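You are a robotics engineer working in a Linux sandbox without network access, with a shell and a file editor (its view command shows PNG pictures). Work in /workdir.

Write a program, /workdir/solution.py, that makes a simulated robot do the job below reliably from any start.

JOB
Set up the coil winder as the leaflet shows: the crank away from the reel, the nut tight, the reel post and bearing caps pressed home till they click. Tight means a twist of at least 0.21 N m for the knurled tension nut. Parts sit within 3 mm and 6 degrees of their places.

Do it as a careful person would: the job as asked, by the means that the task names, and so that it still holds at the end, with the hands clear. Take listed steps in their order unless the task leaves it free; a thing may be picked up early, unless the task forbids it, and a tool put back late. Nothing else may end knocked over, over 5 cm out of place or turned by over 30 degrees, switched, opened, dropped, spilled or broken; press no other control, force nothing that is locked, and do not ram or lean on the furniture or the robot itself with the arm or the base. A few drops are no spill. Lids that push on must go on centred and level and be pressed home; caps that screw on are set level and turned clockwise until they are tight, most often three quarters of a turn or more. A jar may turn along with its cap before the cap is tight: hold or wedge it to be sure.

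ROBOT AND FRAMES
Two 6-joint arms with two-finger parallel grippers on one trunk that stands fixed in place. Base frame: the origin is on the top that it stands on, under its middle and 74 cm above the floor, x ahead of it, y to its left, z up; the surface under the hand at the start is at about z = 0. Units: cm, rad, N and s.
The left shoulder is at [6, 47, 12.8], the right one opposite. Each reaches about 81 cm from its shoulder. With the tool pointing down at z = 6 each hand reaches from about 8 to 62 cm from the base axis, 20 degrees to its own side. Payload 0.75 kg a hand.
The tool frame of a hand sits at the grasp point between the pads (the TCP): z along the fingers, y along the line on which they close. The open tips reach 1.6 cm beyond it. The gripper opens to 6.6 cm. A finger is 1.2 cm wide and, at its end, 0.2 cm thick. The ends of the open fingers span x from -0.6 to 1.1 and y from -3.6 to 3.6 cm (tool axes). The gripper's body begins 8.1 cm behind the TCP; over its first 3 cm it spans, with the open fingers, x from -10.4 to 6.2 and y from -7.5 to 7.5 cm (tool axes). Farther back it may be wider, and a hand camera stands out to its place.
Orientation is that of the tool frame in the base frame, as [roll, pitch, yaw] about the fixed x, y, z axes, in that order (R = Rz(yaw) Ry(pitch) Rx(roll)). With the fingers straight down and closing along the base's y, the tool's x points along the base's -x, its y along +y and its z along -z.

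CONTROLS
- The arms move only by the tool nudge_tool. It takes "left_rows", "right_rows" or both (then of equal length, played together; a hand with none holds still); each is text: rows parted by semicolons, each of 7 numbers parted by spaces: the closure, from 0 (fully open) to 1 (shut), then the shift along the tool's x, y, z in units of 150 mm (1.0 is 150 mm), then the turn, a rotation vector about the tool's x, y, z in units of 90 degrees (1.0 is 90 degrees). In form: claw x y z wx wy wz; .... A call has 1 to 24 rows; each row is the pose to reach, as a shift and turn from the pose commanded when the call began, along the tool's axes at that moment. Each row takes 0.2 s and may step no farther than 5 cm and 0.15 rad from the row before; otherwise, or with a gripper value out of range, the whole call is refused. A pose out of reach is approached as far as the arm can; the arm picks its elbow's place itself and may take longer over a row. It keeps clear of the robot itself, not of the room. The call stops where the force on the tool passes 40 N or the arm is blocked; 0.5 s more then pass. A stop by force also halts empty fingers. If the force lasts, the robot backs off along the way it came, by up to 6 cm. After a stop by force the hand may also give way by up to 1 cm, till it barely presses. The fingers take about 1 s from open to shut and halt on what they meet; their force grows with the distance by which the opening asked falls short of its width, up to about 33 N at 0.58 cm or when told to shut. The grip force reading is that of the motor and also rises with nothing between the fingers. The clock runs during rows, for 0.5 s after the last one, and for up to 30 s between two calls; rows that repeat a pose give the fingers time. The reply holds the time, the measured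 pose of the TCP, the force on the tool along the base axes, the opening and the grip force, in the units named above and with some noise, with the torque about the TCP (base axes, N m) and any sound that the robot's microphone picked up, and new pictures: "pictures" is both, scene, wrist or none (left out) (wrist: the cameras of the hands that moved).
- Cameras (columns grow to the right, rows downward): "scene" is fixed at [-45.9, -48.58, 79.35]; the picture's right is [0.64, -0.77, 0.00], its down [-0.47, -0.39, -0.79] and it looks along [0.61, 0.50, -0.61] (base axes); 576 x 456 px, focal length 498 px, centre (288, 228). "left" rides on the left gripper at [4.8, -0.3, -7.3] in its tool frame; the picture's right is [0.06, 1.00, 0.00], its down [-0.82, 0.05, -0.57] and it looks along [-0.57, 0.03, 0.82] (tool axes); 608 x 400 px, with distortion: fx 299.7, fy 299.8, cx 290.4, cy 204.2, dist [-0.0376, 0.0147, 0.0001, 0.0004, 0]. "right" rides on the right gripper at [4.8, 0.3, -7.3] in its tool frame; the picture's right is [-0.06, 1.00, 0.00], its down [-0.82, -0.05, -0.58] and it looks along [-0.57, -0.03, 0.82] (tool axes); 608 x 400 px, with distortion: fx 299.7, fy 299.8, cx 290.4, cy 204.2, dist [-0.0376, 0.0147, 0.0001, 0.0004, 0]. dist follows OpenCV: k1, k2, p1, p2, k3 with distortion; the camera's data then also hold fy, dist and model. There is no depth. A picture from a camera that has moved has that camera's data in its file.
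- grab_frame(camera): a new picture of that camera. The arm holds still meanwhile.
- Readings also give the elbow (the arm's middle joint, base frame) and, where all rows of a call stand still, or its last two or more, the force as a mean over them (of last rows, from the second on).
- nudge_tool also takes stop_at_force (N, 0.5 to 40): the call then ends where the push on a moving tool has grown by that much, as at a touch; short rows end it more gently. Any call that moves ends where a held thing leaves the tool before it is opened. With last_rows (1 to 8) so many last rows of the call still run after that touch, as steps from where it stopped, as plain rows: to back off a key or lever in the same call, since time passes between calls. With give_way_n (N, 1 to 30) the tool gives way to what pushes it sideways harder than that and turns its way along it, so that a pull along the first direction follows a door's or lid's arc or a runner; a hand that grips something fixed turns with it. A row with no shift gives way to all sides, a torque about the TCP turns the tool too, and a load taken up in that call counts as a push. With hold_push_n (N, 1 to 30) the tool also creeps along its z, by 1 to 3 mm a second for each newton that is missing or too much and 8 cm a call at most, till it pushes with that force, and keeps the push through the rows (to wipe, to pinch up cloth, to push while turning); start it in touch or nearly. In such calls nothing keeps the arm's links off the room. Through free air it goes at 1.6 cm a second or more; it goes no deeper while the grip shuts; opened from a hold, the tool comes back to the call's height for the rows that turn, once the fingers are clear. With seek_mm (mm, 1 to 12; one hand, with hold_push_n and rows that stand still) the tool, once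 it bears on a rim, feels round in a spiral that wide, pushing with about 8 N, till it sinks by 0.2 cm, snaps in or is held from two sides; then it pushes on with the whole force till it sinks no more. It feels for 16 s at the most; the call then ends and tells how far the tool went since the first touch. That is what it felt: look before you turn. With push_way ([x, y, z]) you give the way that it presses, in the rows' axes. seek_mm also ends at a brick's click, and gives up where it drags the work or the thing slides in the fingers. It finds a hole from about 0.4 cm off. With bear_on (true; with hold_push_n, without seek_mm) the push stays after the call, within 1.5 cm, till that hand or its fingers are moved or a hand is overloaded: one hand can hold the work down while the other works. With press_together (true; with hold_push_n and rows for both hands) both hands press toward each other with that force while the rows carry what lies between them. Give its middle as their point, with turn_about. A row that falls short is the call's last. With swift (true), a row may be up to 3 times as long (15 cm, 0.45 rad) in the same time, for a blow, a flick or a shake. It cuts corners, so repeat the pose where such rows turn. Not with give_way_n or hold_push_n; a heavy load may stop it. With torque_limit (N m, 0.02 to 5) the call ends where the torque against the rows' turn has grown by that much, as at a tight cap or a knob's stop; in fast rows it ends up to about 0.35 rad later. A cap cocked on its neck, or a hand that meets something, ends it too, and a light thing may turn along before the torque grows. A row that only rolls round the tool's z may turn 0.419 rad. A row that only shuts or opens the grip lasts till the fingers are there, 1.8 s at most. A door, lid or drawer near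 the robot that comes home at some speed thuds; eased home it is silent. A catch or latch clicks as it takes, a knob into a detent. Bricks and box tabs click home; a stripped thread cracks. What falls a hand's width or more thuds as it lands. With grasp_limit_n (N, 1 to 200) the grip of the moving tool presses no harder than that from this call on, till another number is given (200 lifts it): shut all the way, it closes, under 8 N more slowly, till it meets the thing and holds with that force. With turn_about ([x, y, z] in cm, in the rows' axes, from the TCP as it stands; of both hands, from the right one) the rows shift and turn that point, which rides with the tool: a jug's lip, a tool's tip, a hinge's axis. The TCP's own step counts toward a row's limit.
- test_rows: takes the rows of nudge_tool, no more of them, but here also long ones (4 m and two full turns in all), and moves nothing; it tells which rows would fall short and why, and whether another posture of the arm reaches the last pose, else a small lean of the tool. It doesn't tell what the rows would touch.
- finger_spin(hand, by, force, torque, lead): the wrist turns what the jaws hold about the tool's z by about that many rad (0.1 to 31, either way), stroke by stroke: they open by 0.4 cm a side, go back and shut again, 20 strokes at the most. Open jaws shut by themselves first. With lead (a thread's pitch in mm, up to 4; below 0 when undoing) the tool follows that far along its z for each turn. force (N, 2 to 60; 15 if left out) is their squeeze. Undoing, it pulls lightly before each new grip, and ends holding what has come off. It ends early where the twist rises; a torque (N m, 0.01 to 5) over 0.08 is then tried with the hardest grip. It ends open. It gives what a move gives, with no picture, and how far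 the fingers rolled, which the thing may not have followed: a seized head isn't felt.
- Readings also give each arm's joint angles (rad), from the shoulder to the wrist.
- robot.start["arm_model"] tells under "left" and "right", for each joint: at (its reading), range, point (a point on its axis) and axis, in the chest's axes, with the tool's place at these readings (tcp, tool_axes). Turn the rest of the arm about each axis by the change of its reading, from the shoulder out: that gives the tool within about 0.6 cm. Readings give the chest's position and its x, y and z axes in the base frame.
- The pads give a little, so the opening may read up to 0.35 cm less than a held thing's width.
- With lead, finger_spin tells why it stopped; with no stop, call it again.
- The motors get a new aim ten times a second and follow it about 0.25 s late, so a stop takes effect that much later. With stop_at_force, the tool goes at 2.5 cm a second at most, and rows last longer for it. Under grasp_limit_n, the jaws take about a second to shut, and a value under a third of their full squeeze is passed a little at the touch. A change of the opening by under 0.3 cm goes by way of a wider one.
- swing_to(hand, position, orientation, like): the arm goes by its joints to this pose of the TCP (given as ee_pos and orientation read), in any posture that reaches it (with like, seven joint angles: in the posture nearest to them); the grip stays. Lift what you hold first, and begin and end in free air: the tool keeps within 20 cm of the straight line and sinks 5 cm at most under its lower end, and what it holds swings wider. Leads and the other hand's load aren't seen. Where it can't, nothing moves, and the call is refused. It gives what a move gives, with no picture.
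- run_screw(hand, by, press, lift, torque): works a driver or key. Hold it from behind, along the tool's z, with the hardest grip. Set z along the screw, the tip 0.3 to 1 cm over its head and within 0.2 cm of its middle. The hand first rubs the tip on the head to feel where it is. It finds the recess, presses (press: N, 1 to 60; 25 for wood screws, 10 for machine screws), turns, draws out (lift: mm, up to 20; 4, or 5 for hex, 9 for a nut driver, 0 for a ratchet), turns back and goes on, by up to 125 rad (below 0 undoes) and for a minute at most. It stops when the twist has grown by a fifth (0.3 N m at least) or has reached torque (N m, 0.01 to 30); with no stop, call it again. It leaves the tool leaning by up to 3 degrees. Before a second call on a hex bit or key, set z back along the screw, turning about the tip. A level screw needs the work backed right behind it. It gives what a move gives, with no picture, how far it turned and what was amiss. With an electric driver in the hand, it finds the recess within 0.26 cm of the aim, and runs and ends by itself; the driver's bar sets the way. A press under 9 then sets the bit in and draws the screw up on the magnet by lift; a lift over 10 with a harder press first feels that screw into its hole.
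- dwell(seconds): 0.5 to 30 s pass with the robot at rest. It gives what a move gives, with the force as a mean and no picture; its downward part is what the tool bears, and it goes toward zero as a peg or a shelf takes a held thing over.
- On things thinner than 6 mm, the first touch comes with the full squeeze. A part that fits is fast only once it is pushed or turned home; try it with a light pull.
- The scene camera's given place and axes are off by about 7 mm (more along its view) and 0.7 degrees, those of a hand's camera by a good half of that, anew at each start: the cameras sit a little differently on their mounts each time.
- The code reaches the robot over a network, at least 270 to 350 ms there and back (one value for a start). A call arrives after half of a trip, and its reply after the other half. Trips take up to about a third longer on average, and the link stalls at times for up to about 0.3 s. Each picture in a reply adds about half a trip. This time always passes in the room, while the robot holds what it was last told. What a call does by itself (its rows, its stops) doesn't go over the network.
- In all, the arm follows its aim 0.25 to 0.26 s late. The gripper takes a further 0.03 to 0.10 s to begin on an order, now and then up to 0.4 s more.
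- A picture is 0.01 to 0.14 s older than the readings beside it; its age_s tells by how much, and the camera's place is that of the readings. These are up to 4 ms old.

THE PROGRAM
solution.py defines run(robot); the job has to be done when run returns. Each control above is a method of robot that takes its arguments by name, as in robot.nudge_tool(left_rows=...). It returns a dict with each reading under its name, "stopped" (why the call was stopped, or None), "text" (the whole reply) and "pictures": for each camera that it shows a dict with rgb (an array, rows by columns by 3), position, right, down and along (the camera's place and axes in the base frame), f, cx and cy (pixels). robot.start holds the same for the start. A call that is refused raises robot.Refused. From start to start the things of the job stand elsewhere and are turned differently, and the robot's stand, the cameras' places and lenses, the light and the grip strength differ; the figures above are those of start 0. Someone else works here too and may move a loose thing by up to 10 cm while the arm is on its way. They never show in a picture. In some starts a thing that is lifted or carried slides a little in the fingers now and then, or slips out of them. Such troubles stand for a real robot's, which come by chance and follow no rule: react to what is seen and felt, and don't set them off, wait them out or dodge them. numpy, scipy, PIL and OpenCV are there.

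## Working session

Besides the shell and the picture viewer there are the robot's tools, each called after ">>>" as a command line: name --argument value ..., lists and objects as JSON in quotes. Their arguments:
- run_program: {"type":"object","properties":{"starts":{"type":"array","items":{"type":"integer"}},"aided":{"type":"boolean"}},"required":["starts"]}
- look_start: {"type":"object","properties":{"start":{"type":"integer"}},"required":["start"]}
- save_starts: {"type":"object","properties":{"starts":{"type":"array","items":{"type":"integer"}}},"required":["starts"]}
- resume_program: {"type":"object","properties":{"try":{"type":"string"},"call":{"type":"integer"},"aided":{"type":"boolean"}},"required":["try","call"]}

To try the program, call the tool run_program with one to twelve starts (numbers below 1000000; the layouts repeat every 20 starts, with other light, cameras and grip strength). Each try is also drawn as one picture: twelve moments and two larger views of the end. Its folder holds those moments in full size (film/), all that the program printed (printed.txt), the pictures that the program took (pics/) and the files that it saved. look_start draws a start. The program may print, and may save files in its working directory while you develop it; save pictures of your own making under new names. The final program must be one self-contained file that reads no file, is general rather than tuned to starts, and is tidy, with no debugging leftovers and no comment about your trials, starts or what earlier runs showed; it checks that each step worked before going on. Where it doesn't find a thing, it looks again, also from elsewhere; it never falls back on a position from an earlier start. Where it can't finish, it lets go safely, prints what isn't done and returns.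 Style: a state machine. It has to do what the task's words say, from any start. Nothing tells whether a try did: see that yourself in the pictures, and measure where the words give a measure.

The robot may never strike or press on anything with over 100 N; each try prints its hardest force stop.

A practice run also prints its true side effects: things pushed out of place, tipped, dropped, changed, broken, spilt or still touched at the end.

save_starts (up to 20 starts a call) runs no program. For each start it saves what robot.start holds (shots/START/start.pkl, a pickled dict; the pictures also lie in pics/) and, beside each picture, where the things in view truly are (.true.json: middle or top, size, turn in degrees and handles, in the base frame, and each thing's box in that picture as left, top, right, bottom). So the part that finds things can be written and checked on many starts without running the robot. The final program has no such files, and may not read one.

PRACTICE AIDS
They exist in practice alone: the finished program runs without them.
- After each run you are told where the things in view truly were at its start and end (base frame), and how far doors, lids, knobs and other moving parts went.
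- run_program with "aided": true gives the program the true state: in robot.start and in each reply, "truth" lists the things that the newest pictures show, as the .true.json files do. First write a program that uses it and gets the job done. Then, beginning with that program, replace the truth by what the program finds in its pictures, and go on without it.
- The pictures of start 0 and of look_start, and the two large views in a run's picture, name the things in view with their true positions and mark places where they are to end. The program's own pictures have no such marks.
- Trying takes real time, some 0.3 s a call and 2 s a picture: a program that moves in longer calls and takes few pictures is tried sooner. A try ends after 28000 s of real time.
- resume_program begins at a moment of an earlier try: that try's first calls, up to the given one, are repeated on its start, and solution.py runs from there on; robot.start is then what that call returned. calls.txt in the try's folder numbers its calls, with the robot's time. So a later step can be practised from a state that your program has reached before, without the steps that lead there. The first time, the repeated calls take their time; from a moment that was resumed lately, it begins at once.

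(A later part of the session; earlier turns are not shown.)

```bash
cd /workdir && cat src/g_bench.py src/h_plan.py
```

```text
# ----------------------------------------------------------------------- keeping clear of things

PAD = np.array([0.38, 0.0, 1.0])
PLATE_BODY = block(PLATE_HALF, -PLATE_TOP, 0)
# The empty rack and the mandrel's cradle, in the frame of the plate that they are screwed down with.
RACK = block((5.0, 7.3), -PLATE_TOP, -0.55, (7.55, 25.5))
CRADLE = [block((1.8, 6.4), -PLATE_TOP, -1.9, (6.0, -25.5))]
CRADLE += [block((1.8, 0.7), -PLATE_TOP, 0.9, (6.0, y)) for y in (-19.8, -31.2)]
IN_CRADLE = Pose([6.0, -25.5, 0.6], rot(90 * DEG * X))
# The robot's camera mast: its foot, and the pole that leans back from it.
MAST = [(turned((5.2, 0), (5.2, 11)), Pose()), (turned((3.6, 0), (3.6, 52)), Pose([0, 0, 8], rot(-18 * DEG * Y)))]
ARM_FOOT = [turned((10.6, 0), (10.6, 2.2)), turned((7.0, 0), (7.0, 17))]


def hand_spheres(opening):
    """Spheres (x, y, z, radius) that cover the hand, with a margin, in the tool's frame."""
    spheres = []
    for back in (0, 0.4, 0.8, 1.3, 1.9, 2.6, 3.4, 4.3, 5.3, 6.6, 8.2):
        spread, radius = min(back, 6.6), 0.06 + 0.07 * back
        for x in np.linspace(-0.15 - 0.39 * spread, 0.92 + 0.28 * spread, 3):
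            for y in (radius, 0.2 + 0.42 * spread):
                spheres += [(x, side * (opening / 2 + y), 1.6 - back, radius) for side in (-1, 1)]
    spheres += [(x, y, -9.5, 2.2) for x in (-2.3, 1.2) for y in np.linspace(-6.6, 6.6, 7)]
    spheres += [(x, y, -12.2, 3.2) for x in (-6, -10) for y in (-1, 1)]
    spheres += [(4.8, 0, -7.6, 2.4), (3, 0, -8.5, 1.5), (0, 0, -13, 4.5), (0, 0, -17, 4.8), (0, 0, -20, 4.8)]
    return np.array(spheres)


def part_spheres(solid):
    points = np.vstack([piece.corners[::3 if piece.is_round else 1] for piece in solid.pieces])
    return np.c_[np.vstack([points, (points + solid.middle) / 2]), np.full(2 * len(points), 0.1)]


def placed(poses, spheres):
    """Centres of spheres as carried by each of the poses."""
    return spheres[:, :3] @ np.swapaxes(poses.R, -1, -2) + poses.p[..., None, :]


class Bench:
    """What is known to be on the bench."""

    def __init__(self, arms):
        self.pose, self.clutter, self.parts = None, None, []
        self.others = MAST + [(piece, Pose(arm.model.shoulder * [1, 1, 0])) for arm in arms for piece in ARM_FOOT]

    def missing(self):
        return [kind for kind in KINDS if sum(part.kind is kind for part in self.parts) < kind.count]

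    def obstacles(self, skip):
        fixed = [(piece, self.pose) for piece in [PLATE_BODY, RACK] + CRADLE] if self.pose else []
        return self.others + fixed + [(piece, part.pose) for part in self.parts if part not in skip
                                      for piece in part.kind.solid.pieces]

    def floor(self, points):
        """The points on the bench top, the plate or the rack that lie under these."""
        local, height = self.pose.inv()(points), 0
        for piece in (PLATE_BODY, RACK):
            over = (abs(local - piece.middle) < piece.half)[..., :2].all(-1)
            height = np.where(over, 2 * piece.half[2], height)
        return points * [1, 1, 0] + height[..., None] * Z

    def gap(self, centres, radii, skip=(), enough=3.0):
        """For each set of spheres its least distance from anything but the bench top, up to `enough`."""
        least = np.where((centres[..., 2] < radii).any(-1), -1.0, enough)
        low, high = centres.min((0, 1)), centres.max((0, 1))
        for piece, pose in self.obstacles(skip):
            corners, margin = pose(piece.corners), enough + radii.max()
            if (corners.min(0) < high + margin).all() and (corners.max(0) > low - margin).all():
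                near = (centres[..., 2] - radii).min(0) < corners[:, 2].max() + enough
                distances = piece.distance(pose.inv()(centres[:, near])) - radii[near]
                least = np.minimum(least, distances.min(-1, initial=enough))
        return least

    def clearance(self, arm, q, spheres, skip=()):
        """The gap round an arm and its hand at each row of joint angles; negative where a row is NaN."""
        result, good = np.full(len(q), -9.0), ~np.isnan(q).any(-1)
        if good.any():
            model = arm.model
            _, joints, axes = model.chain(q[good] + model.errors[:6])
            elbow, wrist = joints[:, 2], joints[:, 4]
            heel = elbow - 5 * unit(np.cross(axes[:, 2], elbow - model.shoulder))
            links = np.stack([heel] + [elbow + (wrist - elbow) * share for share in np.arange(0, 1, 0.17)], 1)
            centres = np.concatenate([placed(model.tool(q[good]), spheres), links], 1)
            radii = np.r_[spheres[:, 3], 2.2, 5.5, 5, 4.5, 4, 4, 4]
            result[good] = self.gap(centres, radii, skip)
            if self.clutter:
                result[good] = np.minimum(result[good], (self.clutter.distance(centres) - radii).min(-1))
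        return result

    def hider(self, subject):
        """A test for which points of `subject` the other things hide from a view."""
        def hidden(points, view):
            eye, inward = view.pose.p, self.pose.inv()
            result = np.any([piece.hides(inward(points + 0.02 * Z), inward(eye))
                             for piece in (PLATE_BODY, RACK)], 0)
            rays = unit(points - eye)
            for part in self.parts:
                close = norm(np.cross(rays, part.middle - eye)) < part.kind.solid.radius
                if part is not subject and close.any():
                    result[close] |= part.hides(points[close], eye)
            return result
        return hidden


def raised(arm, q, height, farthest):
    """Joint angles with the hand lifted to a height and drawn in, or pushed out, to suit it."""
    model = arm.model
    tool, points, _ = model.chain(q + model.errors[:6])
    wrist = points[4] - model.shoulder
    rise = wrist[2] + max(0, height - tool.p[2])
    out = np.clip(norm(wrist[:2]), 29, min(farthest, math.sqrt(max((WRIST_REACH - 2) ** 2 - rise ** 2, 900))))
    bend = math.acos(min(1, math.hypot(out, rise) / ARM_LENGTH))
    shoulder, elbow = np.array([math.atan2(out, rise) - bend - 0.2, 2 * bend + 0.2]) - model.errors[1:3]
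    pitch = np.clip(q[[1, 2, 4]].sum() - shoulder - elbow, 0.4, model.limits[4, 1] - 0.1)
    return np.array([q[0], shoulder, elbow, q[3], pitch, q[5]])


def route(bench, arm, goal, spheres, skip=()):
    """Rows of joint angles that take the hand to `goal` clear of everything."""
    start, best = arm.goal, (-np.inf, None)
    ends = bench.clearance(arm, np.array([start, goal]), spheres, skip)
    for height, farthest in [(None, None), (13, 60), (18, 60), (24, 60), (24, 40), (30, 32)]:
        stops = [start, goal] if height is None else [start, raised(arm, start, height, farthest),
                                                      raised(arm, goal, height, farthest), goal]
        fine = np.vstack([arm.rows_between(a, b, 1.5) for a, b in zip(stops, stops[1:])])
        along = np.cumsum(norm(np.diff(fine, axis=0, prepend=[start]) * [40, 40, 30, 20, 20, 4]))
        wanted = np.minimum(1.5, np.minimum(ends[0] + 0.15 * along, ends[1] + 0.15 * (along[-1] - along)) - 0.2)
        spare = (bench.clearance(arm, fine, spheres, skip) - wanted).min()
        if spare > best[0]:
            best = spare, np.vstack([arm.rows_between(a, b) for a, b in zip(stops, stops[1:])])
        if spare >= 0:
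            break
    if best[0] < -1.0:
        raise Setback(f"the {arm.name} arm has no clear way")
    return best[1]


# ---------------------------------------------------------------------------------- planning a move

LEANS = np.add.outer([0, 90, 180, 270], [0, 10, -10, 20, -20, 35, -35, 45]).ravel() * DEG
EASY_MOVE, EXTRA_MOVE = 3.0, 2.5


@dataclass
class Move:
    """Takes a part from `source` to `target`, with the tool at `hold` in the part's frame."""
    part: Part
    arm: Arm
    source: Pose
    hold: Pose
    width: float
    opening: float
    cost: float
    target: Pose = None
    to_seat: bool = False


def cheapest(moves):
    return min(filter(None, moves), key=lambda move: move.cost, default=None)


def workable(tools, slant=5.5 * DEG):
    """Which tool poses point down enough and close along a level line."""
    return (tools.R[..., 2, 2] < -math.cos(57 * DEG)) & (abs(tools.R[..., 2, 1]) < slant)


def hand_costs(bench, arm, tools, opening, lift, skip=()):
    """How awkward each tool pose is, counting the way up from it; infinite where it is impossible."""
    spheres = hand_spheres(opening)
    low, high = arm.model.joints_for(tools), arm.model.joints_for(tools + lift * Z)
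    low[np.isnan(high)] = high[np.isnan(low)] = np.nan
    gap = np.minimum(bench.clearance(arm, low, spheres, skip), bench.clearance(arm, high, spheres, skip))
    stretch = norm(tools.p + lift * Z - HAND_LENGTH * tools.R[..., 2] - arm.model.shoulder)
    roll = np.maximum(abs(low[:, 5]), abs(high[:, 5]))
    cost = 4 * np.exp(-gap / 0.3) - 0.2 * gap + 0.2 * np.maximum(stretch - 55, 0) + 0.05 * roll
    return np.where((gap > 0) & (stretch < WRIST_REACH - 0.6) & (roll < 2.85), cost, np.inf)


def lean_costs(tools):
    return 1.5 * np.arccos(np.clip(-tools.R[..., 2, 2], -1, 1)) + 8 * abs(tools.R[..., 2, 1])


def holds(kind, pose):
    """Ways to pinch a part: the poses that it may be taken to have, the tool's pose for each, and the width."""
    poses = pose @ kind.turnings
    if kind.reversible and abs(pose.R[2, 2]) < 0.99:
        poses = Pose.stack([*poses, *(poses @ Pose(kind.solid.height * Z, rot(math.pi * X)))])
    floor = pose(kind.solid.corners)[:, 2].min()
    for (height, direction, width), lean in itertools.product(kind.pinches, LEANS):
        axes = rot((direction - math.pi / 2) * Z) @ rot(lean * Y) @ TOOL_DOWN
        hold, spheres = Pose(height * Z - axes @ PAD, axes), hand_spheres(width)
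        sources, body = poses[workable(poses @ hold, 25 * DEG if kind.turns == 2 else 5.5 * DEG)], spheres[:, 3] > 1
        if len(sources.p) and (kind.solid.distance(hold(spheres[body, :3])) > spheres[body, 3] + 0.5).all():
            tools = sources @ hold
            lowest = placed(tools, spheres[:12])[..., 2].min(-1, keepdims=True)
            yield sources, tools + np.maximum(floor + 0.13 - lowest, 0) * Z, width


def pickups(bench, arms, part, pose, skip=()):
    """The best way to take a part from a pose for each arm, pinch and lean, cheapest first."""
    moves = []
    for (sources, tools, width), arm in itertools.product(holds(part.kind, pose), arms):
        openings = np.minimum(width + np.array([1.6, 0.7]), FULL_OPENING)
        costs = lean_costs(tools) + [hand_costs(bench, arm, tools, opening, 4, [part, *skip]) + penalty
                                     for opening, penalty in zip(openings, (0, 0.7))]
        tight, k = np.unravel_index(costs.argmin(), costs.shape)
        if costs.min() < np.inf:
            moves.append(Move(part, arm, sources[k], sources[k].inv() @ tools[k], width, openings[tight], costs.min()))
    return sorted(moves, key=lambda move: move.cost)


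def deliver(bench, moves, places, lift):
    """The cheapest of the pickups completed by one of the places, or None."""
    best = None
    for move in moves:
        if best and move.cost - 0.6 > best.cost:
            break
        targets = Pose.stack(places)[:, None] @ move.part.kind.turnings
        targets = targets[workable(targets @ move.hold)]
        tools = targets @ move.hold
        costs = move.cost + lean_costs(tools) + hand_costs(
            bench, move.arm, tools, min(move.width + 0.9, FULL_OPENING), lift, [move.part])
        if costs.min(initial=np.inf) < (best.cost if best else np.inf):
            best = replace(move, cost=costs.min(), target=targets[costs.argmin()])
    return best


def free_spots(bench, part, up):
    """Level places between the arms, well apart and best first, with room for a part to rest."""
    radius = norm(part.kind.resting(up, (0, 0, 0))(part.kind.solid.corners)[:, :2]).max()
    spots = bench.floor(floor_grid(((8, -30), (41, 31)), 1.5).reshape(-1, 3))
    rims = bench.floor(spots[:, None] + circle(radius + 1.5, count=12))
    holes = bench.pose([(*hole, 0) for hole in (POST_SOCKET, *PIN_HOLES, *UPRIGHT_SOCKETS)])
    room = np.minimum(bench.clutter.distance(spots), norm(spots[:, None] - holes).min(1) - 0.5)
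    for piece, pose in bench.obstacles([part]):
        room = np.where(spots[:, 2] < pose(piece.corners)[:, 2].max() - 0.2,
                        np.minimum(room, piece.distance(pose.inv()(spots + 0.4 * Z))), room)
    good = (room > radius + 1.5) & (rims[..., 2] == spots[:, 2:]).all(1)
    order = np.argsort(0.25 * norm(spots[:, :2] - [19, 0]) - np.minimum(room - radius, 4))
    chosen = []
    for spot in spots[order[good[order]]]:
        if all(norm(spot - other) > 7 for other in chosen):
            chosen.append(spot)
    return chosen[:7]


def set_downs(bench, moves, part):
    """Moves that put a part on a free spot, upright ones first."""
    for up in part.kind.ups if moves else ():
        for spot in free_spots(bench, part, up):
            for yaws in np.arange(0, 360, 20).reshape(1 if up is Z else 6, -1) * DEG:
                move = deliver(bench, moves, [part.kind.resting(up, spot, yaw) for yaw in yaws], 4)
                if move:
                    yield move


def plan(bench, arms, part, step):
    """The next move toward a step's seat: straight there, to a free spot first, or a neighbour out of the way."""
    seat, lift = [bench.pose @ step.seat], step.depth + 2
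    moves = pickups(bench, arms, part, part.pose)
    best = deliver(bench, moves, seat, lift)
    best = best and replace(best, to_seat=True)
    for count, first in enumerate(set_downs(bench, moves, part)):
        if best and best.cost < EASY_MOVE + 0.8 * count:
            break
        second = deliver(bench, pickups(bench, arms, part, first.target), seat, lift)
        first.cost += EXTRA_MOVE + (second.cost if second else 30 + 5 * first.target.tilt)
        best = cheapest([best, first])
    for other in sorted(bench.parts, key=lambda other: norm(other.middle - part.middle))[1:4]:
        if not best and not other.fitted and len(pickups(bench, arms, part, part.pose, [other])) > len(moves):
            best = cheapest(itertools.islice(set_downs(bench, pickups(bench, arms, other, other.pose), other), 4))
            best = best and replace(best, cost=50)
    return best


def viewpoints(bench, arms, point, distance, slant, count):
    """An arm, and tool poses from which its camera sees a point from different sides."""
    sides = np.arange(0, 360, 15) * DEG
    sight = rot(-25 * DEG * Y) @ Z
    axes = rot(sides[:, None] * Z) @ TOOL_DOWN @ rot((25 * DEG - slant) * Y)
    options = []
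    for arm in arms:
        tools = Pose(point - axes @ (arm.model.mount.p + distance * sight), axes)
        costs, chosen, total = hand_costs(bench, arm, tools, FULL_OPENING, 1), [], 0
        while len(chosen) < count and costs.min() < 1.5 + len(chosen):
            chosen.append(costs.argmin())
            total += costs.min() - 10
            apart = abs(wrap(sides - sides[chosen[-1]]))
            costs = costs + np.where(apart < 0.6, np.inf, np.maximum(1.5 - apart, 0))
        chosen.sort(key=lambda k: arm.joints_for(tools[k])[5])
        options.append((total, arm, [tools[k] for k in chosen]))
    return min(options, key=lambda option: option[0])[1:]
```

```bash
cd /workdir && cat src/i_find.py; cat dev/build.py dev/logger.py dev/exp2.py dev/load.py dev/lg.py
```

```text
# -------------------------------------------------------------------------------- finding the parts

CELL = 1 / 3
LEVELS = 0.8 * np.arange(1, 10)
BENCH_AREA = ((-6, -62), (58, 62))
ON_FLOOR = np.array([1, 1, 0.004, 0.0005, 0.0005, 0.3])


def floor_grid(area, cell=CELL):
    (x0, y0), (x1, y1) = area
    return np.stack(np.broadcast_arrays(np.arange(x0, x1, cell)[:, None], np.arange(y0, y1, cell), 0.0), -1)


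def votes(views, colours, points, unseen=0.0):
    """For each colour the share of the views, near ones counting more, in which each point has it."""
    total, weight = np.float32(0.02 * unseen), np.float32(0.02)
    for view in views:
        local = view.local(points).astype(np.float32)
        pixels = view.lens.project(local).astype(np.float32)
        nearness = (sample(view.free, pixels) == 255) * (local[..., 2] > 2) * (900 / (local ** 2).sum(-1))
        total = total + nearness / 255 * np.array([sample(view.colours[colour], pixels) for colour in colours])
        weight = weight + nearness
    return total / weight


def template(kind, up):
    """Level slices that are positive in a resting part and negative round it."""
    reach = math.ceil(kind.solid.radius + 1.5)
    grid = floor_grid(((-reach, -reach), (reach + CELL / 2, reach + CELL / 2))) + LEVELS[:, None, None, None] * Z
    inside = kind.solid.distance(kind.resting(up, (0, 0, 0)).inv()(grid)) < 0.05
    inside = inside[inside.any((1, 2))]
    around = np.array([abs(CELL * ndimage.distance_transform_edt(~level) - 1) < 0.5 for level in inside])
    return (inside / inside.sum() - 0.8 * around / around.sum()).astype(np.float32)


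def guesses(kind, up, agreed, floor, vacant, most):
    """Poses in which a part may rest, from where the views agree on its colour."""
    slices = template(kind, up)
    middle = np.subtract(slices.shape[1:], 1) / 2
    yaws = np.arange(0, 1 if kind.turns > 2 and up is Z else 180, 12)
    for flip in (0,) if kind.reversible or abs(up[2]) == 1 else (0, 180):
        turns = [cv2.getRotationMatrix2D(middle, float(yaw + flip), 1) for yaw in yaws]
        scores = np.array([sum(cv2.filter2D(level, -1, cv2.warpAffine(shape, turn, shape.shape))
                               for level, shape in zip(agreed, slices)) for turn in turns])
        best = scores.max(0) * vacant
        peaks = np.argwhere((best == ndimage.maximum_filter(best, 7)) & (best > 0.1))
        for i, j in sorted(peaks, key=lambda peak: -best[tuple(peak)])[:most]:
            yield kind.resting(up, floor[i, j], (yaws[scores[:, i, j].argmax()] + flip) * DEG)


def views_of(bench, part, views, most=6):
    """The nearest views that show a good share of a part."""
    points, hidden = part.pose(part.kind.solid.inner), bench.hider(part)
    near = sorted(views, key=lambda view: norm(view.pose.p - part.middle))
    shown = (view for view in near if view.shows(points).mean() > 0.5 and hidden(points, view).mean() < 0.5)
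    return list(itertools.islice(shown, most))


def spill(part, view):
    """The share of the band round a part's outline that has the part's colour too."""
    corners = cv2.convexHull(view.project(part.corners).astype(np.float32))[:, 0]
    sides = np.roll(corners, -1, 0) - corners
    band = corners + sides * np.array([0.2, 0.5, 0.8])[:, None, None] + 4 * unit(sides)[:, ::-1] * [1, -1]
    return np.average(sample(view.colours[part.kind.colour], band).mean(0), weights=norm(sides) + 1e-6) / 255


def likeness(kind, fit, views):
    """From 0 to 1, how well both the edges and the colour of a fitted part agree with the views."""
    share = votes(views, [kind.colour], fit.pose(kind.solid.inner)).mean()
    if kind.colour not in ("brass", "blue", "orange"):
        return float(fit.support * ramp(share, 0.05, 0.35))
    return float(fit.support * ramp(share, 0.1, 0.65) * (1 - np.mean([spill(Part(kind, fit.pose), view) for view in views])))


def best_fit(bench, part, views, spread=0.0, reaches=(6, 3, 2), sigma=ON_FLOOR):
    """Fits a resting part from starts up to `spread` cm off; gives its likeness and the fit."""
    steps = [np.zeros(6)]
    if spread:
        steps += [np.r_[shift, 0, 0, 0] for shift in circle(spread, count=6)]
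        if part.kind.turns == 2 or part.pose.tilt > 0.5:
            steps += [np.r_[0, 0, 0, 0, 0, spread * turn] for turn in (-0.8, -0.4, 0.4, 0.8)]
    fits = [fit_shape(part.kind.solid, Pose(part.middle).moved(step) @ Pose(-part.middle) @ part.pose,
                      views, sigma, reaches, bench.hider(part)) for step in steps]
    return max(((likeness(part.kind, fit, views), fit) for fit in fits), key=lambda pair: pair[0])


def covered(views, floor):
    """Where hardly a view shows the bare bench or plate."""
    return votes(views, ["wood", "green"], floor).sum(0) < 0.25


def overlap(part, other):
    inner = other.pose.inv()(part.pose(part.kind.solid.inner))
    return (other.kind.solid.distance(inner) < 0).mean() > 0.08


def find_parts(bench, views, area, likely):
    """Adds the missing parts that the views show within an area: first the plain ones, then the doubtful.

    `likely` lists kinds with poses off the floor that are tried as well.
    """
    floor, colours = bench.floor(floor_grid(area)), list({kind.colour for kind in bench.missing()})
    agreed = dict(zip(colours, np.stack([votes(views, colours, floor + height * Z) for height in LEVELS], 1)))
    bulk = CELL * ndimage.distance_transform_edt(covered(views, floor)) > 4
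    beside_bulk = CELL * ndimage.distance_transform_edt(~bulk) > 4
    for most, spread, least in ((5, 0, 0.68), (12, 0.5, 0.52)):
        vacant = beside_bulk & (bench.gap((floor + 0.9 * Z).reshape(-1, 1, 3), np.zeros(1)) > 0).reshape(bulk.shape)
        tries = [Part(kind, pose) for kind in bench.missing() for up in kind.ups
                 for pose in guesses(kind, up, agreed[kind.colour], floor, vacant, most)]
        found = []
        for part in tries + [Part(kind, pose, 0.15) for kind, pose in likely if kind in bench.missing()]:
            near = views_of(bench, part, views)
            if len(near) > 1:
                score, fit = best_fit(bench, part, near)
                if spread and score > 0.22:
                    score, fit = best_fit(bench, part, near, spread)
                found.append(Part(part.kind, fit.pose, score + part.likeness))
        for part in sorted(found, key=lambda part: -part.likeness):
            if part.likeness > least and part.kind in bench.missing() and not any(
                    overlap(part, other) or overlap(other, part) for other in bench.parts):
                bench.parts.append(part)


def bare_wood(bench, view):
    """A copy of a view with the known things blanked out and only broad patches counted as wood."""
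    view = copy.copy(view)
    view.colours = {"wood": cv2.morphologyEx(view.colours["wood"], cv2.MORPH_OPEN, np.ones((7, 7)))}
    view.free = view.free.copy()
    for piece, pose in bench.obstacles(()):
        corners = view.local(pose(piece.corners))
        if corners[:, 2].min() > 1:
            outline = cv2.convexHull(view.lens.project(corners).round().astype(np.int32))
            cv2.fillPoly(view.free, [outline], 0)
            cv2.polylines(view.free, [outline], True, 0, 9)
    return view


class Clutter:
    """The room that the leaflet, the wall and other things may fill, carved out of the survey's views."""
    STEP, AREA = 0.5, ((19, -74), (66, 74))

    def __init__(self, bench, views):
        views = [bare_wood(bench, view) for view in views]
        floor, heights = floor_grid(self.AREA, self.STEP), np.arange(0, 32, self.STEP)
        filled = votes(views, ["wood"], floor, unseen=1)[0] < 0.25
        labels = ndimage.label(filled)[0]
        filled &= np.bincount(labels.ravel())[labels] > 30
        leaflet, top = self.leaflet_top(filled, floor, bench.pose.p[1]), np.zeros(filled.shape)
        for height in heights:
            filled[filled] = votes(views, ["wood"], floor[filled] + height * Z)[0] < 0.25
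            top += self.STEP * filled
        empty = heights >= np.where(leaflet > 0, leaflet, top)[..., None]
        self.field = (self.STEP * (ndimage.distance_transform_edt(empty) - 0.5)).astype(np.float32)

    @staticmethod
    def leaflet_top(filled, floor, middle):
        """The height of the leaflet, which leans back from a straight foot behind the plate; zero beside it."""
        front = floor[filled.argmax(0), np.arange(filled.shape[1]), :2].astype(np.float32)
        aside = abs(front[:, 1] - middle)
        along, point = cv2.fitLine(front[aside < 16], cv2.DIST_L1, 0, 0.01, 0.01).reshape(2, 2)
        back = np.sign(along[1]) * np.array([along[1], -along[0]])
        foot = front[(abs((front - point) @ back) < 0.8) & (aside < 28) & filled.any(0)] @ along
        if len(foot) < 50:
            return np.zeros(filled.shape)
        within = abs(floor[..., :2] @ along - (foot.min() + foot.max()) / 2) < np.ptp(foot) / 2 + 0.5
        return within * np.clip(0.8 + 1.85 * (floor[..., :2] - point) @ back, 0, 28)

    def distance(self, points):
        cells = (points - np.r_[self.AREA[0], 0]) / self.STEP
        return ndimage.map_coordinates(self.field, np.moveaxis(cells, -1, 0), order=1, mode="nearest")
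import glob,sys,re
def core(): return ''.join(open(f).read() for f in sorted(glob.glob('/workdir/src/*.py')))
STUB='\n\ndef note(*a,**k): pass\ndef show(*a,**k): pass\ndef checkpoint(*a,**k): pass\n'
if __name__=='__main__':
    s=core(); open('/workdir/dev/core.py','w').write(s+STUB)
    if sys.argv[1:]==['final']:
        open('/workdir/solution.py','w').write(''.join(l for l in s.splitlines(True) if not l.rstrip().endswith('#dev')))
    elif len(sys.argv)>1:
        open('/workdir/solution.py','w').write(s+STUB+''.join('\n\n'+open(f).read() for f in sys.argv[1:]))
import pickle, time, traceback, os, sys
class Logged:
    def __init__(s,robot):
        _R[0]=s; s._r=robot; s.start=robot.start; s.Refused=robot.Refused; s._f=open('log2.pkl','wb'); s.n=0; s.last=robot.start; s._put('start',{},robot.start)
    def _put(s,name,k,r):
        r=dict(r); r['pictures']={h:{a:b for a,b in p.items() if a!='rgb'} for h,p in (r.get('pictures') or {}).items()}
        pickle.dump((name,k,r),s._f); s._f.flush()
    def __getattr__(s,name):
        if name.startswith('_'): raise AttributeError(name)
        f=getattr(s._r,name)
        def call(**k):
            r=f(**k); s.n+=1; s.last=r; s._put(name,k,r); return r
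        return call
_R=[None]
np.set_printoptions(precision=2,suppress=True,linewidth=250)
def note(*a):
    r=_R[0]
    with open('notes.txt','a') as f: print(r.n,f"{r.last['t']:.0f}s",*[f'{x:.2f}' if isinstance(x,float) else x for x in a],file=f)
def show(tag,view,*items):
    os.makedirs('dbg',exist_ok=True); im=cv2.resize(np.ascontiguousarray(view.image[...,::-1]),None,fx=2,fy=2,interpolation=cv2.INTER_CUBIC)
    for (shape,pose),col in zip(items,itertools.cycle([(0,255,0),(255,0,255),(0,255,255),(255,255,0)])):
        pts=pose(shape.edges(pose.inv()(view.pose.p))[0]); pts=pts[view.shows(pts)]
        for p in view.project(pts)*2+0.5: cv2.circle(im,(int(p[0]*8),int(p[1]*8)),6,col,-1,cv2.LINE_AA,3)
    cv2.imwrite(f"dbg/{_R[0].n:04d}_{tag.replace(' ','_')}.jpg",im[::-1,::-1],[cv2.IMWRITE_JPEG_QUALITY,90])
class NS:
    def __init__(s,**k): s.__dict__.update(k)
def facing(arm,p,turn,pitch=0,roll=0):
    d=p-arm.model.shoulder; return rot((math.atan2(d[1],d[0])+turn*DEG)*Z)@rot(-pitch*DEG*Y)@rot(roll*DEG*X)@TOOL_DOWN
def travel(a,P,**k): a.follow(a.rows_between(a.goal,a.joints_for(P)),**k)
def park(a): travel(a,Pose([30,47*a.side,24],TOOL_DOWN))
def calib(robot):
    arms=[Arm(robot,h) for h in('right','left')]; plate=NS(pose=None); S=[]
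    m=[t for t in robot.start['truth'] if 'mandrel' in t['name']][0]['centre']; c=np.array([m[0]-6,m[1]+27,2.])
    for a in arms: a.swing(a.joints_for(Pose([30,47*a.side,24],TOOL_DOWN)))
    for a in arms:
        W=[]; sg=a.side
        for rel,pitch,roll,z in[(-130,0,0,14),(-80,-15,12,19),(-40,0,-15,14),(0,-20,0,20),(-15,0,0,13),(30,0,15,15),(80,-15,-12,19),(130,0,0,14)]:
            t=c+[0,sg*6,0]
            while True:
                R=facing(a,t,sg*rel,pitch,sg*roll); view=R@[-0.3,0,0.95]; P=Pose(t-view*(z+5)/-view[2]-R@[4.8,0,-7.3],R)
                if not np.isnan(a.model.joints_for(P+[0,-sg*1.5,0])).any(): break
                t[1]+=sg
            travel(a,P,rest=2,picture=True); W.append(a.look())
        find_mount(a,W)
        for v in W: v.update()
        if plate.pose is None: plate.pose=search_plate(W)
        for v in W:
            g=search_plate([v],plate.pose)
            if g is None: continue
            f=fit_shape(PLATE,g,[v],FREE,(20,12,6,3,2))
            if f.support>0.7: S.append(sighting(v,plate,f))
        park(a)
    calibrate(arms,S); return arms,plate,S
def dump(obj,name):
    class P(pickle.Pickler):
        def persistent_id(s,o):
            if isinstance(o,Logged): return 'robot'
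            if isinstance(o,type) and globals().get(o.__name__) is o and o.__module__==__name__: return 'class '+o.__name__
    with open(name,'wb') as f: P(f).dump(obj)
import sys; sys.path.insert(0,'/workdir/dev')
import pickle, types, time
from core import *
from mont import mont
np.set_printoptions(precision=3,suppress=True,linewidth=200)
class NS: 
    def __init__(s,**k): s.__dict__.update(k)
def load(run,verbose=False):
    L=pickle.load(open(f'/workdir/runs/{run}/log.pkl','rb')); st=L[0][2]
    arms={h:NS(name=h,model=ArmModel(st,h),lens=Lens(st['pictures'][h])) for h in('left','right')}; V=[]
    for i,l in enumerate(L[1:],1):
        r=l[2]
        for h,pic in r.get('pictures',{}).items():
            if h=='scene' or r['stopped']: continue
            m=arms[h].model; q=m.solve(pose_of(r,h),np.array(r[h+'_joint angles'])[m.joints]); v=View(arms[h],pic['rgb'],q,r[h+'_width']); v.i=i; V.append(v)
    T={(t['name'],*t['centre']):t for l in L for t in l[2].get('truth',[])}
    plate=NS(pose=None); S=[]
    for h in('right','left'):
        W=[v for v in V if v.arm is arms[h]]
        ok=find_mount(arms[h],[v for v in W[:9] if v.opening>6.4])
        if not ok: print('mount?')
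        for v in W: v.update()
        if plate.pose is None: plate.pose=search_plate(W[:9])
        for v in W[:9]:
            g=search_plate([v],plate.pose)
            if g is None: continue
            f=fit_shape(PLATE,g,[v],FREE,(20,12,6,3,2)); v.sup=f.support
            if f.support>0.7: S.append(sighting(v,plate,f))
            else: print('plate?',v.i,f.support,f.count)
    calibrate(list(arms.values()),S)
    for v in V: v.update()
    return NS(arms=arms,V=V,T=list(T.values()),plate=plate,S=S)
if __name__=='__main__':
  for s in(20,22,25,8,30,33,37,39):
    t=time.time(); d=load(f'006_start{s}')
    E=np.array([(( a.arm.model.tool(a.q)@a.arm.model.mount)@a.pose).minus(d.plate.pose) for a in d.S])
    print(s,len(d.S),d.plate.pose.p,round(d.plate.pose.yaw/DEG,2),'rms',(E[:,:3].std(0)*10).round(2),(E[:,3:].std(0)/DEG).round(2),round(time.time()-t,1))
    for a in d.arms.values(): e=a.model.errors; print('  ',(e[:6]/DEG).round(1),e[6:9].round(2),(e[9:12]/DEG).round(2),e[12:15].round(2),(e[15:]/DEG).round(2))
def ds(s):
    d=pickle.load(open(f'/workdir/dev/d{s}.pkl','rb')); d.W=[]
    for a in d.arms.values():
        W=[v for v in d.V if v.arm is a][:21]; d.W+=W
        g=np.stack(np.meshgrid(np.arange(5,42.),np.arange(-50,50.),[0]),-1).reshape(-1,3); g=g[~PLATE_BODY.contains(d.plate.pose.inv()(g+Z))]
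        a.wood=np.median(tones(np.vstack([sample(v.image,v.project(g))[v.shows(g)] for v in W])),0)
    return d
def bench_of(s):
    d=ds(s); K={k.name:k for k in KINDS}; arms=list(d.arms.values())
    for a in arms: a.side=1 if a.name=='left' else -1
    b=Bench(arms); b.pose=d.plate.pose; b.parts=[Part(K[n],p,sc) for sc,n,p in pickle.load(open(f'/tmp/A{s}.pkl','rb'))]; b.clutter=Clutter(b,d.W); return d,arms,b
def clutter_pic(b):
    h=(b.clutter.field<0).sum(-1)*.5; im=cv2.applyColorMap((h*8).clip(0,255).astype(np.uint8),cv2.COLORMAP_JET); im[h==0]=255; im=cv2.resize(im,None,fx=3,fy=3,interpolation=cv2.INTER_NEAREST)
    for pc,P in b.obstacles(()): cv2.polylines(im,[cv2.convexHull((((P(pc.corners)[:,:2]-Clutter.AREA[0])*6+1)[:,::-1]).astype(np.int32))],True,(0,0,0))
    return im[::-1,::-1]
import sys; sys.path.insert(0,'/workdir/dev')
import pickle, glob, json, re, os
from core import *
from mont import mont
np.set_printoptions(precision=3,suppress=True,linewidth=200)
def rdir(run): return glob.glob(f'/workdir/runs/{run}')[0]
def readlog(run,pics=False):
    d=rdir(run); L=[]; f=open(d+'/log2.pkl','rb')
    while True:
        try: L.append(pickle.load(f))
        except Exception: break
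    if pics:
        F={h:sorted(glob.glob(f'{d}/pics/*_{h}.png'),key=lambda s:int(os.path.basename(s).split('_')[0])) for h in('left','right','scene')}
        for n,k,r in L:
            for h,p in r['pictures'].items():
                if F[h]: p['file']=F[h].pop(0); p['rgb']=cv2.imread(p['file'])[...,::-1]
    return L
import core
class NS:
    def __init__(s,**k): s.__dict__.update(k)
def undump(path,robot=None):
    class U(pickle.Unpickler):
        def persistent_load(s,p): return robot if p=='robot' else getattr(core,p[6:],NS)
    return U(open(path,'rb')).load()
def crop(v,c,size,out=300,draw=None):
    px=v.project(np.array(c,float)); s=out/(size*300/v.local(np.array(c,float))[2]); A=np.array([[-s,0,out/2+s*px[0]],[0,-s,out/2+s*px[1]]])
    im=cv2.warpAffine(np.ascontiguousarray(v.image[...,::-1]),A,(out,out),flags=cv2.INTER_CUBIC)
    for pts,col in draw or []:
        if len(pts):
            for p in v.project(pts)@A[:,:2].T+A[:,2]: cv2.circle(im,(int(p[0]*8),int(p[1]*8)),5,col,-1,cv2.LINE_AA,3)
    return im
```

```bash
cd /workdir && cat dev/exp4.py; cat dev/sub.py dev/tfind.py dev/tplan.py dev/mont.py; cat solution.py; ls runs; ls runs/016_start8 runs/016_start8/*| head -50
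```

```text
def truth_pose(t):
    c=t['centre']
    if 'mandrel' in t['name']: return Pose([c[0],c[1]+1.55,c[2]],rot(90*DEG*X))
    return level_pose(c[0],c[1],0,(t['yaw']+90)*DEG)
def go(bench,a,P,part=None,hold=None,**k):
    sp=hand_spheres(a.opening)
    if part: ps=part_spheres(part.kind.solid); ps[:,:3]=hold.inv()(ps[:,:3]); sp=np.vstack([sp,ps])
    a.bias=np.zeros(6); a.follow(route(bench,a,a.joints_for(P),sp,[part]),**k)
def tr(a,part):
    c=[t for t in a.reply.get('truth',[]) if t['name']==part.kind.name]
    if c: t=min(c,key=lambda t:norm(part.middle-t['centre'])); return t['centre'],t['yaw'],t.get('tilt')
def run(robot):
    robot=Logged(robot); arms,plate,S=calib(robot); bench=Bench(arms); bench.pose=plate.pose; K={k.name:k for k in KINDS}
    bench.parts=[Part(K[t['name']],truth_pose(t)) for t in robot.start['truth'] if t['name'] in K]
    lf=[t for t in robot.start['truth'] if t['name']=='leaflet']; lf=lf[0] if lf else dict(centre=plate.pose([26,0,10.9]),yaw=-90)
    bench.others+=[(block((0.5,21),-15.3,15.3),Pose(lf['centre'],rot((lf['yaw']+90)*DEG*Z))@Pose([-2,0,0],rot(30*DEG*Y))),(block((80,5),0,80,(0,70)),plate.pose)]
    steps=[(PIN,PIN_HOLES[0],-1.6,1.6),(PIN,PIN_HOLES[1],-1.6,1.6),(ROLLER,PIN_HOLES[0],0,3.2),(ROLLER,PIN_HOLES[1],0,3.2),(POST,POST_SOCKET,-1.4,1.4),(DISC,POST_SOCKET,.4,7.6),(REEL,POST_SOCKET,1.2,6.8),(COLLAR,POST_SOCKET,5.2,2.8),
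       (UPRIGHT,UPRIGHT_SOCKETS[0],-1.4,1.4),(UPRIGHT,UPRIGHT_SOCKETS[1],-1.4,1.4),(MANDREL,(-3.4,-4.7),5.5,1.3),(CAP,UPRIGHT_SOCKETS[0],5.6,.8),(CAP,UPRIGHT_SOCKETS[1],5.6,.8),(NUT,POST_SOCKET,7.4,.6)]
    done=[]
    for kind,xy,z,depth in steps:
      try:
        part=[p for p in bench.parts if p.kind is kind and p not in done][0]; done.append(part); sol=kind.solid
        seat=bench.pose@Pose([*xy,z],rot(90*DEG*X*(kind is MANDREL))); t0=time.time(); g=plan_grip(bench,arms,part,seat,depth+2)
        if g is None: note('no grip',kind.name); continue
        a=g.arm; note('==',kind.name,a.name,g.cost,g.width,g.opening,'lean',(math.pi-(part.pose@g.hold).tilt)/DEG,'t',time.time()-t0)
        for b in arms:
            if b is not a and abs(b.tool.p[1])<45: go(bench,b,Pose([30,47*b.side,24],TOOL_DOWN))
        P=part.pose@g.hold; up=part.corners[:,2].max()+3.2-P.p[2]
        go(bench,a,P+Z*up,opening=FULL_OPENING,rest=2,picture=True); v=a.look(); guess=part.pose
        f=max((fit_shape(sol,guess,[v],[.5,.5,.15,.002,.002,.03*(kind.turns<9)+1e-3],(10,5,2,2),bench.hider(part),start=guess+[i,j,0]) for i in(-.5,0,.5) for j in(-.5,0,.5)),key=lambda f:f.support)
        part.pose=f.pose; note('look',f.support,f.count,f.pose.minus(guess)); show(kind.name+'_look',v,(sol,f.pose))
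        P=part.pose@g.hold; a.learn(); a.line(P+Z*(up-.7),opening=g.opening,rest=2); a.learn()
        for h in(.9,.4,0): a.line(P+Z*h); note(' down',a.tool.minus(P+Z*h)*[10,10,10,57,57,57]); a.learn()
        a.grip(g.width+.4); before=a.tool; a.grip(0); note('closed',a.opening,a.reply[a.name+'_grasp_force'],(before.inv()@a.tool).minus(Pose())*[10,10,10,57,57,57])
        inh=a.tool.inv()@part.pose; a.line(P+Z*4); tools=seat@turnings(kind)@g.hold; c=hand_costs(bench,a,tools,g.width+1,depth+2,[part])+50*tools.R[:,2,2]; seat=(seat@turnings(kind))[c.argmin()]
        go(bench,a,seat@inh.inv()+Z*(depth+1.8),part,inh.inv(),rest=2,picture=True); v=a.look(); guess=part.pose=a.tool@inh
        f=fit_shape(sol,guess,[v],[.15,.1,.1,.02,.03,.02],(8,4,2,2),axes=a.tool.R); part.pose=f.pose; inh=a.tool.inv()@f.pose
        fp=fit_shape(PLATE,bench.pose,[v],[.3,.3,.3,.01,.01,.01],(8,4,2,2),bench.hider(None))
        note('held',f.support,f.count,(a.tool.inv()@f.pose).minus(a.tool.inv()@guess)*[10,10,10,57,57,57],'plate',fp.support,fp.count,(fp.pose@bench.pose.inv()@seat).minus(seat)*[10,10,10,57,57,57],part.middle,tr(a,part)); show(kind.name+'_held',v,(sol,f.pose),(PLATE,fp.pose))
        seat=fp.pose@bench.pose.inv()@seat; T=seat@inh.inv(); a.learn()
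        def rep(tag): note(' ',tag,(a.tool@inh).minus(seat)*[10,10,10,57,57,57],a.reply[a.name+'_force'],a.opening,[l for l in a.reply['text'].split('\n') if 'sound' in l or 'click' in l])
        for h in(1.2,.8,.5,.25): a.line(T+Z*(depth+h)); rep(depth+h); a.learn()
        off=np.zeros(3); ok=False
        for i in range(8):
            a.line(T+Z*(depth-.55)+off); rep('enter'); e=(a.tool@inh).p-seat.p
            if e[2]<depth-.35: ok=True; break
            off-=0.5*e*[1,1,0]
        if kind is NUT:
            for i in range(3):
                a.read(robot.finger_spin(hand=a.name,by=31 if i else 6.28,force=15,torque=0.26,lead=1.25)); rep('spin'); note([l for l in a.reply['text'].split('\n') if not l.startswith(('left_','right_','chest'))]); a.read(robot.grab_frame(camera=a.name)); note(tr(a,part))
            return
        if not ok:
            a.send([a.aim]*3,hold_push_n=10,seek_mm=4); rep('seek'); note([l for l in a.reply['text'].split('\n') if not l.startswith(('left_','right_','chest'))])
        for h in [x for x in(5,3,1.5,.7) if x<depth-.7]+[0,-.4]+[-.9,-1.4,-2,-2.7]*(kind in(POST,CAP))+[-.9]*(kind in(PIN,UPRIGHT)):
            a.line(T+Z*h+off,step=.6); rep(h)
            if 'click' in a.reply['text']: note(a.reply.keys()); break
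        zz=((a.tool@inh).p-seat.p)[2]; a.line(T+Z*(zz-.05)+off); rep('relax')
        a.grip(min(g.width+1,FULL_OPENING)); rep('open'); part.pose=seat; a.line(T+Z*(max(depth,part.corners[:,2].max()-T.p[2]+1.6)+1.5),rest=2,picture=True); v=a.look()
        f=fit_shape(sol,seat,[v],[.1,.1,.5,.02,.02,.02],(10,4,2,2),bench.hider(part)); note('placed',f.support,f.pose.minus(seat)*[10,10,10,57,57,57],part.middle,tr(a,part)); show(kind.name+'_placed',v,(sol,f.pose))
      except Setback as e:
        note('SETBACK',e,traceback.format_exc()[-600:]); a.grip(6.6); a.line(a.tool+4*Z)
def sub(p,*pairs):
    s=open(p).read()
    for a,b in pairs:
        assert a in s,(p,a); s=s.replace(a,b)
    open(p,'w').write(s)
def cut(p,a,b,new):
    s=open(p).read(); i=s.index(a); j=s.index(b,i+1) if b else len(s); open(p,'w').write(s[:i]+new+s[j:])
from load import *
for s in [int(a) for a in sys.argv[1:]]:
    d=ds(s); b=Bench(list(d.arms.values())); b.pose=d.plate.pose; t0=time.time(); find_parts(b,d.W,BENCH_AREA,[(MANDREL,b.pose@IN_CRADLE)]); o=''
    pickle.dump([(p.likeness,p.kind.name,p.pose) for p in b.parts],open(f'/tmp/A{s}.pkl','wb'))
    for p in sorted(b.parts,key=lambda p:KINDS.index(p.kind)):
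        t=min(d.T,key=lambda t:norm(p.middle-t['centre'])); e=norm(p.middle-t['centre']); ok=t['name']==p.kind.name and e<2 and (p.kind is MANDREL or abs(p.pose.tilt/DEG-t['tilt'])<5)
        o+=f" {p.kind.name[-4:]} {p.likeness:.2f}"+('' if ok else f" WRONG[{t['name'][-6:]} {e:.1f} t{p.pose.tilt/DEG:.0f}]")
    print(s,round(time.time()-t0),o,[k.name for k in b.missing()])
from load import *
for s in [int(a) for a in sys.argv[1:]]:
    d,arms,b=bench_of(s); o=''
    for st in LEAFLET:
        for i in range(4):
            t=time.time(); m=cheapest(plan(b,arms,p,st) for p in b.parts if p.kind is st.kind and not p.fitted)
            if not m: o+=f' {st.kind.name[-4:]} NONE;'; break
            o+=f" {m.part.kind.name[-4:]} {m.arm.name[0]} {m.cost:.1f} {180-(m.source@m.hold).tilt/DEG:.0f}/{180-(m.target@m.hold).tilt/DEG:.0f}"+(f' ({time.time()-t:.0f}s)' if time.time()-t>4 else '')+(';' if m.to_seat else f' ->{m.target.p.round().astype(int)} t{m.target.tilt/DEG:.0f}')
            m.part.pose=m.target
            if m.to_seat: m.part.fitted=True; break
    print(s,o)
import sys, cv2, numpy as np
def mont(ims,out,cols=3,scale=1.0,labels=None):
    ims=[cv2.resize(i,None,fx=scale,fy=scale,interpolation=cv2.INTER_CUBIC if scale>1 else cv2.INTER_AREA) if scale!=1 else i.copy() for i in ims]
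    H=max(i.shape[0] for i in ims); W=max(i.shape[1] for i in ims)
    rows=(len(ims)+cols-1)//cols
    M=np.zeros((rows*H,cols*W,3),np.uint8)
    for k,i in enumerate(ims):
        if labels: cv2.putText(i,str(labels[k]),(5,18),0,0.55,(0,255,255),2)
        M[k//cols*H:k//cols*H+i.shape[0],k%cols*W:k%cols*W+i.shape[1]]=i
    cv2.imwrite(out,M)
if __name__=='__main__':
    out,cols,scale=sys.argv[1],int(sys.argv[2]),float(sys.argv[3])
    fs=sys.argv[4:]
    ims=[cv2.imread(f) for f in fs]
    if scale<0: ims=[i[::-1,::-1].copy() for i in ims]
    mont(ims,out,cols,abs(scale),[f.split('/')[-1][:-4] for f in fs])
import numpy as np
def run(robot):
    def rep(tag,r,pic=False):
        t=''
        if pic:
            g=robot.grab_frame(camera='left'); t=[[v for k,v in x.items() if k in('centre','yaw','tilt')] for x in g['truth'] if 'nut' in x['name']]
        print(tag,r['t'],r['left_ee_pos'],r['left_joint angles'][6],r['left_force'],r['left_moment'][2],r['left_width'],[l[:130] for l in r['text'].split('\n') if not l.startswith(('left','right','chest','t:','stops so'))],t)
        return r
    def turn(c,a,step=0.4,lead=0,**k):
        n=int(abs(a)/step)+1
        return robot.nudge_tool(left_rows=';'.join(f'{c} 0 0 {lead*a/6.283*(i+1)/n/15} 0 0 {a*(i+1)/n/1.5708}' for i in range(n)),turn_about=[0.25,0,0],**k)
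    r=robot.nudge_tool(left_rows=';'.join(f'1 0 0 {0.2*(i+1)/15} 0 0 0' for i in range(6))); rep('d',r)
    r=robot.nudge_tool(left_rows=f'1 0 0 {-0.3/15} 0 0 0'); rep('d',r,True)
    for i in range(10):
        q6=r['left_joint angles'][6]
        r=rep('turn',turn(1,2.8+q6,step=0.3,torque_limit=0.15),True)
        if r['stopped']: break
        robot.nudge_tool(left_rows='0.35 0 0 0 0 0 0')
        turn(0.35,-5.6); robot.nudge_tool(left_rows=f'0.35 0 0 {0.11/15} 0 0 0')
        r=robot.nudge_tool(left_rows='1 0 0 0 0 0 0',grasp_limit_n=12)
    robot.nudge_tool(left_rows='0.35 0 0 0 0 0 0')
    turn(0.35,-2.0+r['left_joint angles'][6])
    r=rep('regrip',robot.nudge_tool(left_rows='1 0 0 0 0 0 0',grasp_limit_n=200),True)
    for i in range(16):
        rep('t',turn(1,0.03 if i<8 else 0.08),True)
002_start1
003_start2
004_start12
004_start2
004_start3
005_start2
006_start20
006_start22
006_start25
006_start30
006_start33
006_start37
006_start39
006_start8
007_start12
007_start2
007_start3
008_start2
009_start2
010_start2
011_start0
011_start2
012_start0
012_start2
013_start7
013_start8
014_start8
015_start8
016_start8
runs/016_start8/calls.txt
runs/016_start8/film.png
runs/016_start8/printed.txt
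runs/016_start8/solution.py

runs/016_start8:
calls.txt
film
film.png
pics
printed.txt
solution.py

runs/016_start8/film:
00_598s.png
01_598s.png
02_598s.png
03_630s.png
04_630s.png
05_630s.png
06_630s.png
07_630s.png
08_630s.png
09_651s.png
10_651s.png
11_651s.png

runs/016_start8/pics:
389_left.json
389_left.png
391_left.json
391_left.png
397_left.json
397_left.png
401_left.json
401_left.png
403_left.json
403_left.png
405_left.json
405_left.png
407_left.json
407_left.png
410_left.json
410_left.png
412_left.json
412_left.png
414_left.json
414_left.png
416_left.json
416_left.png
```

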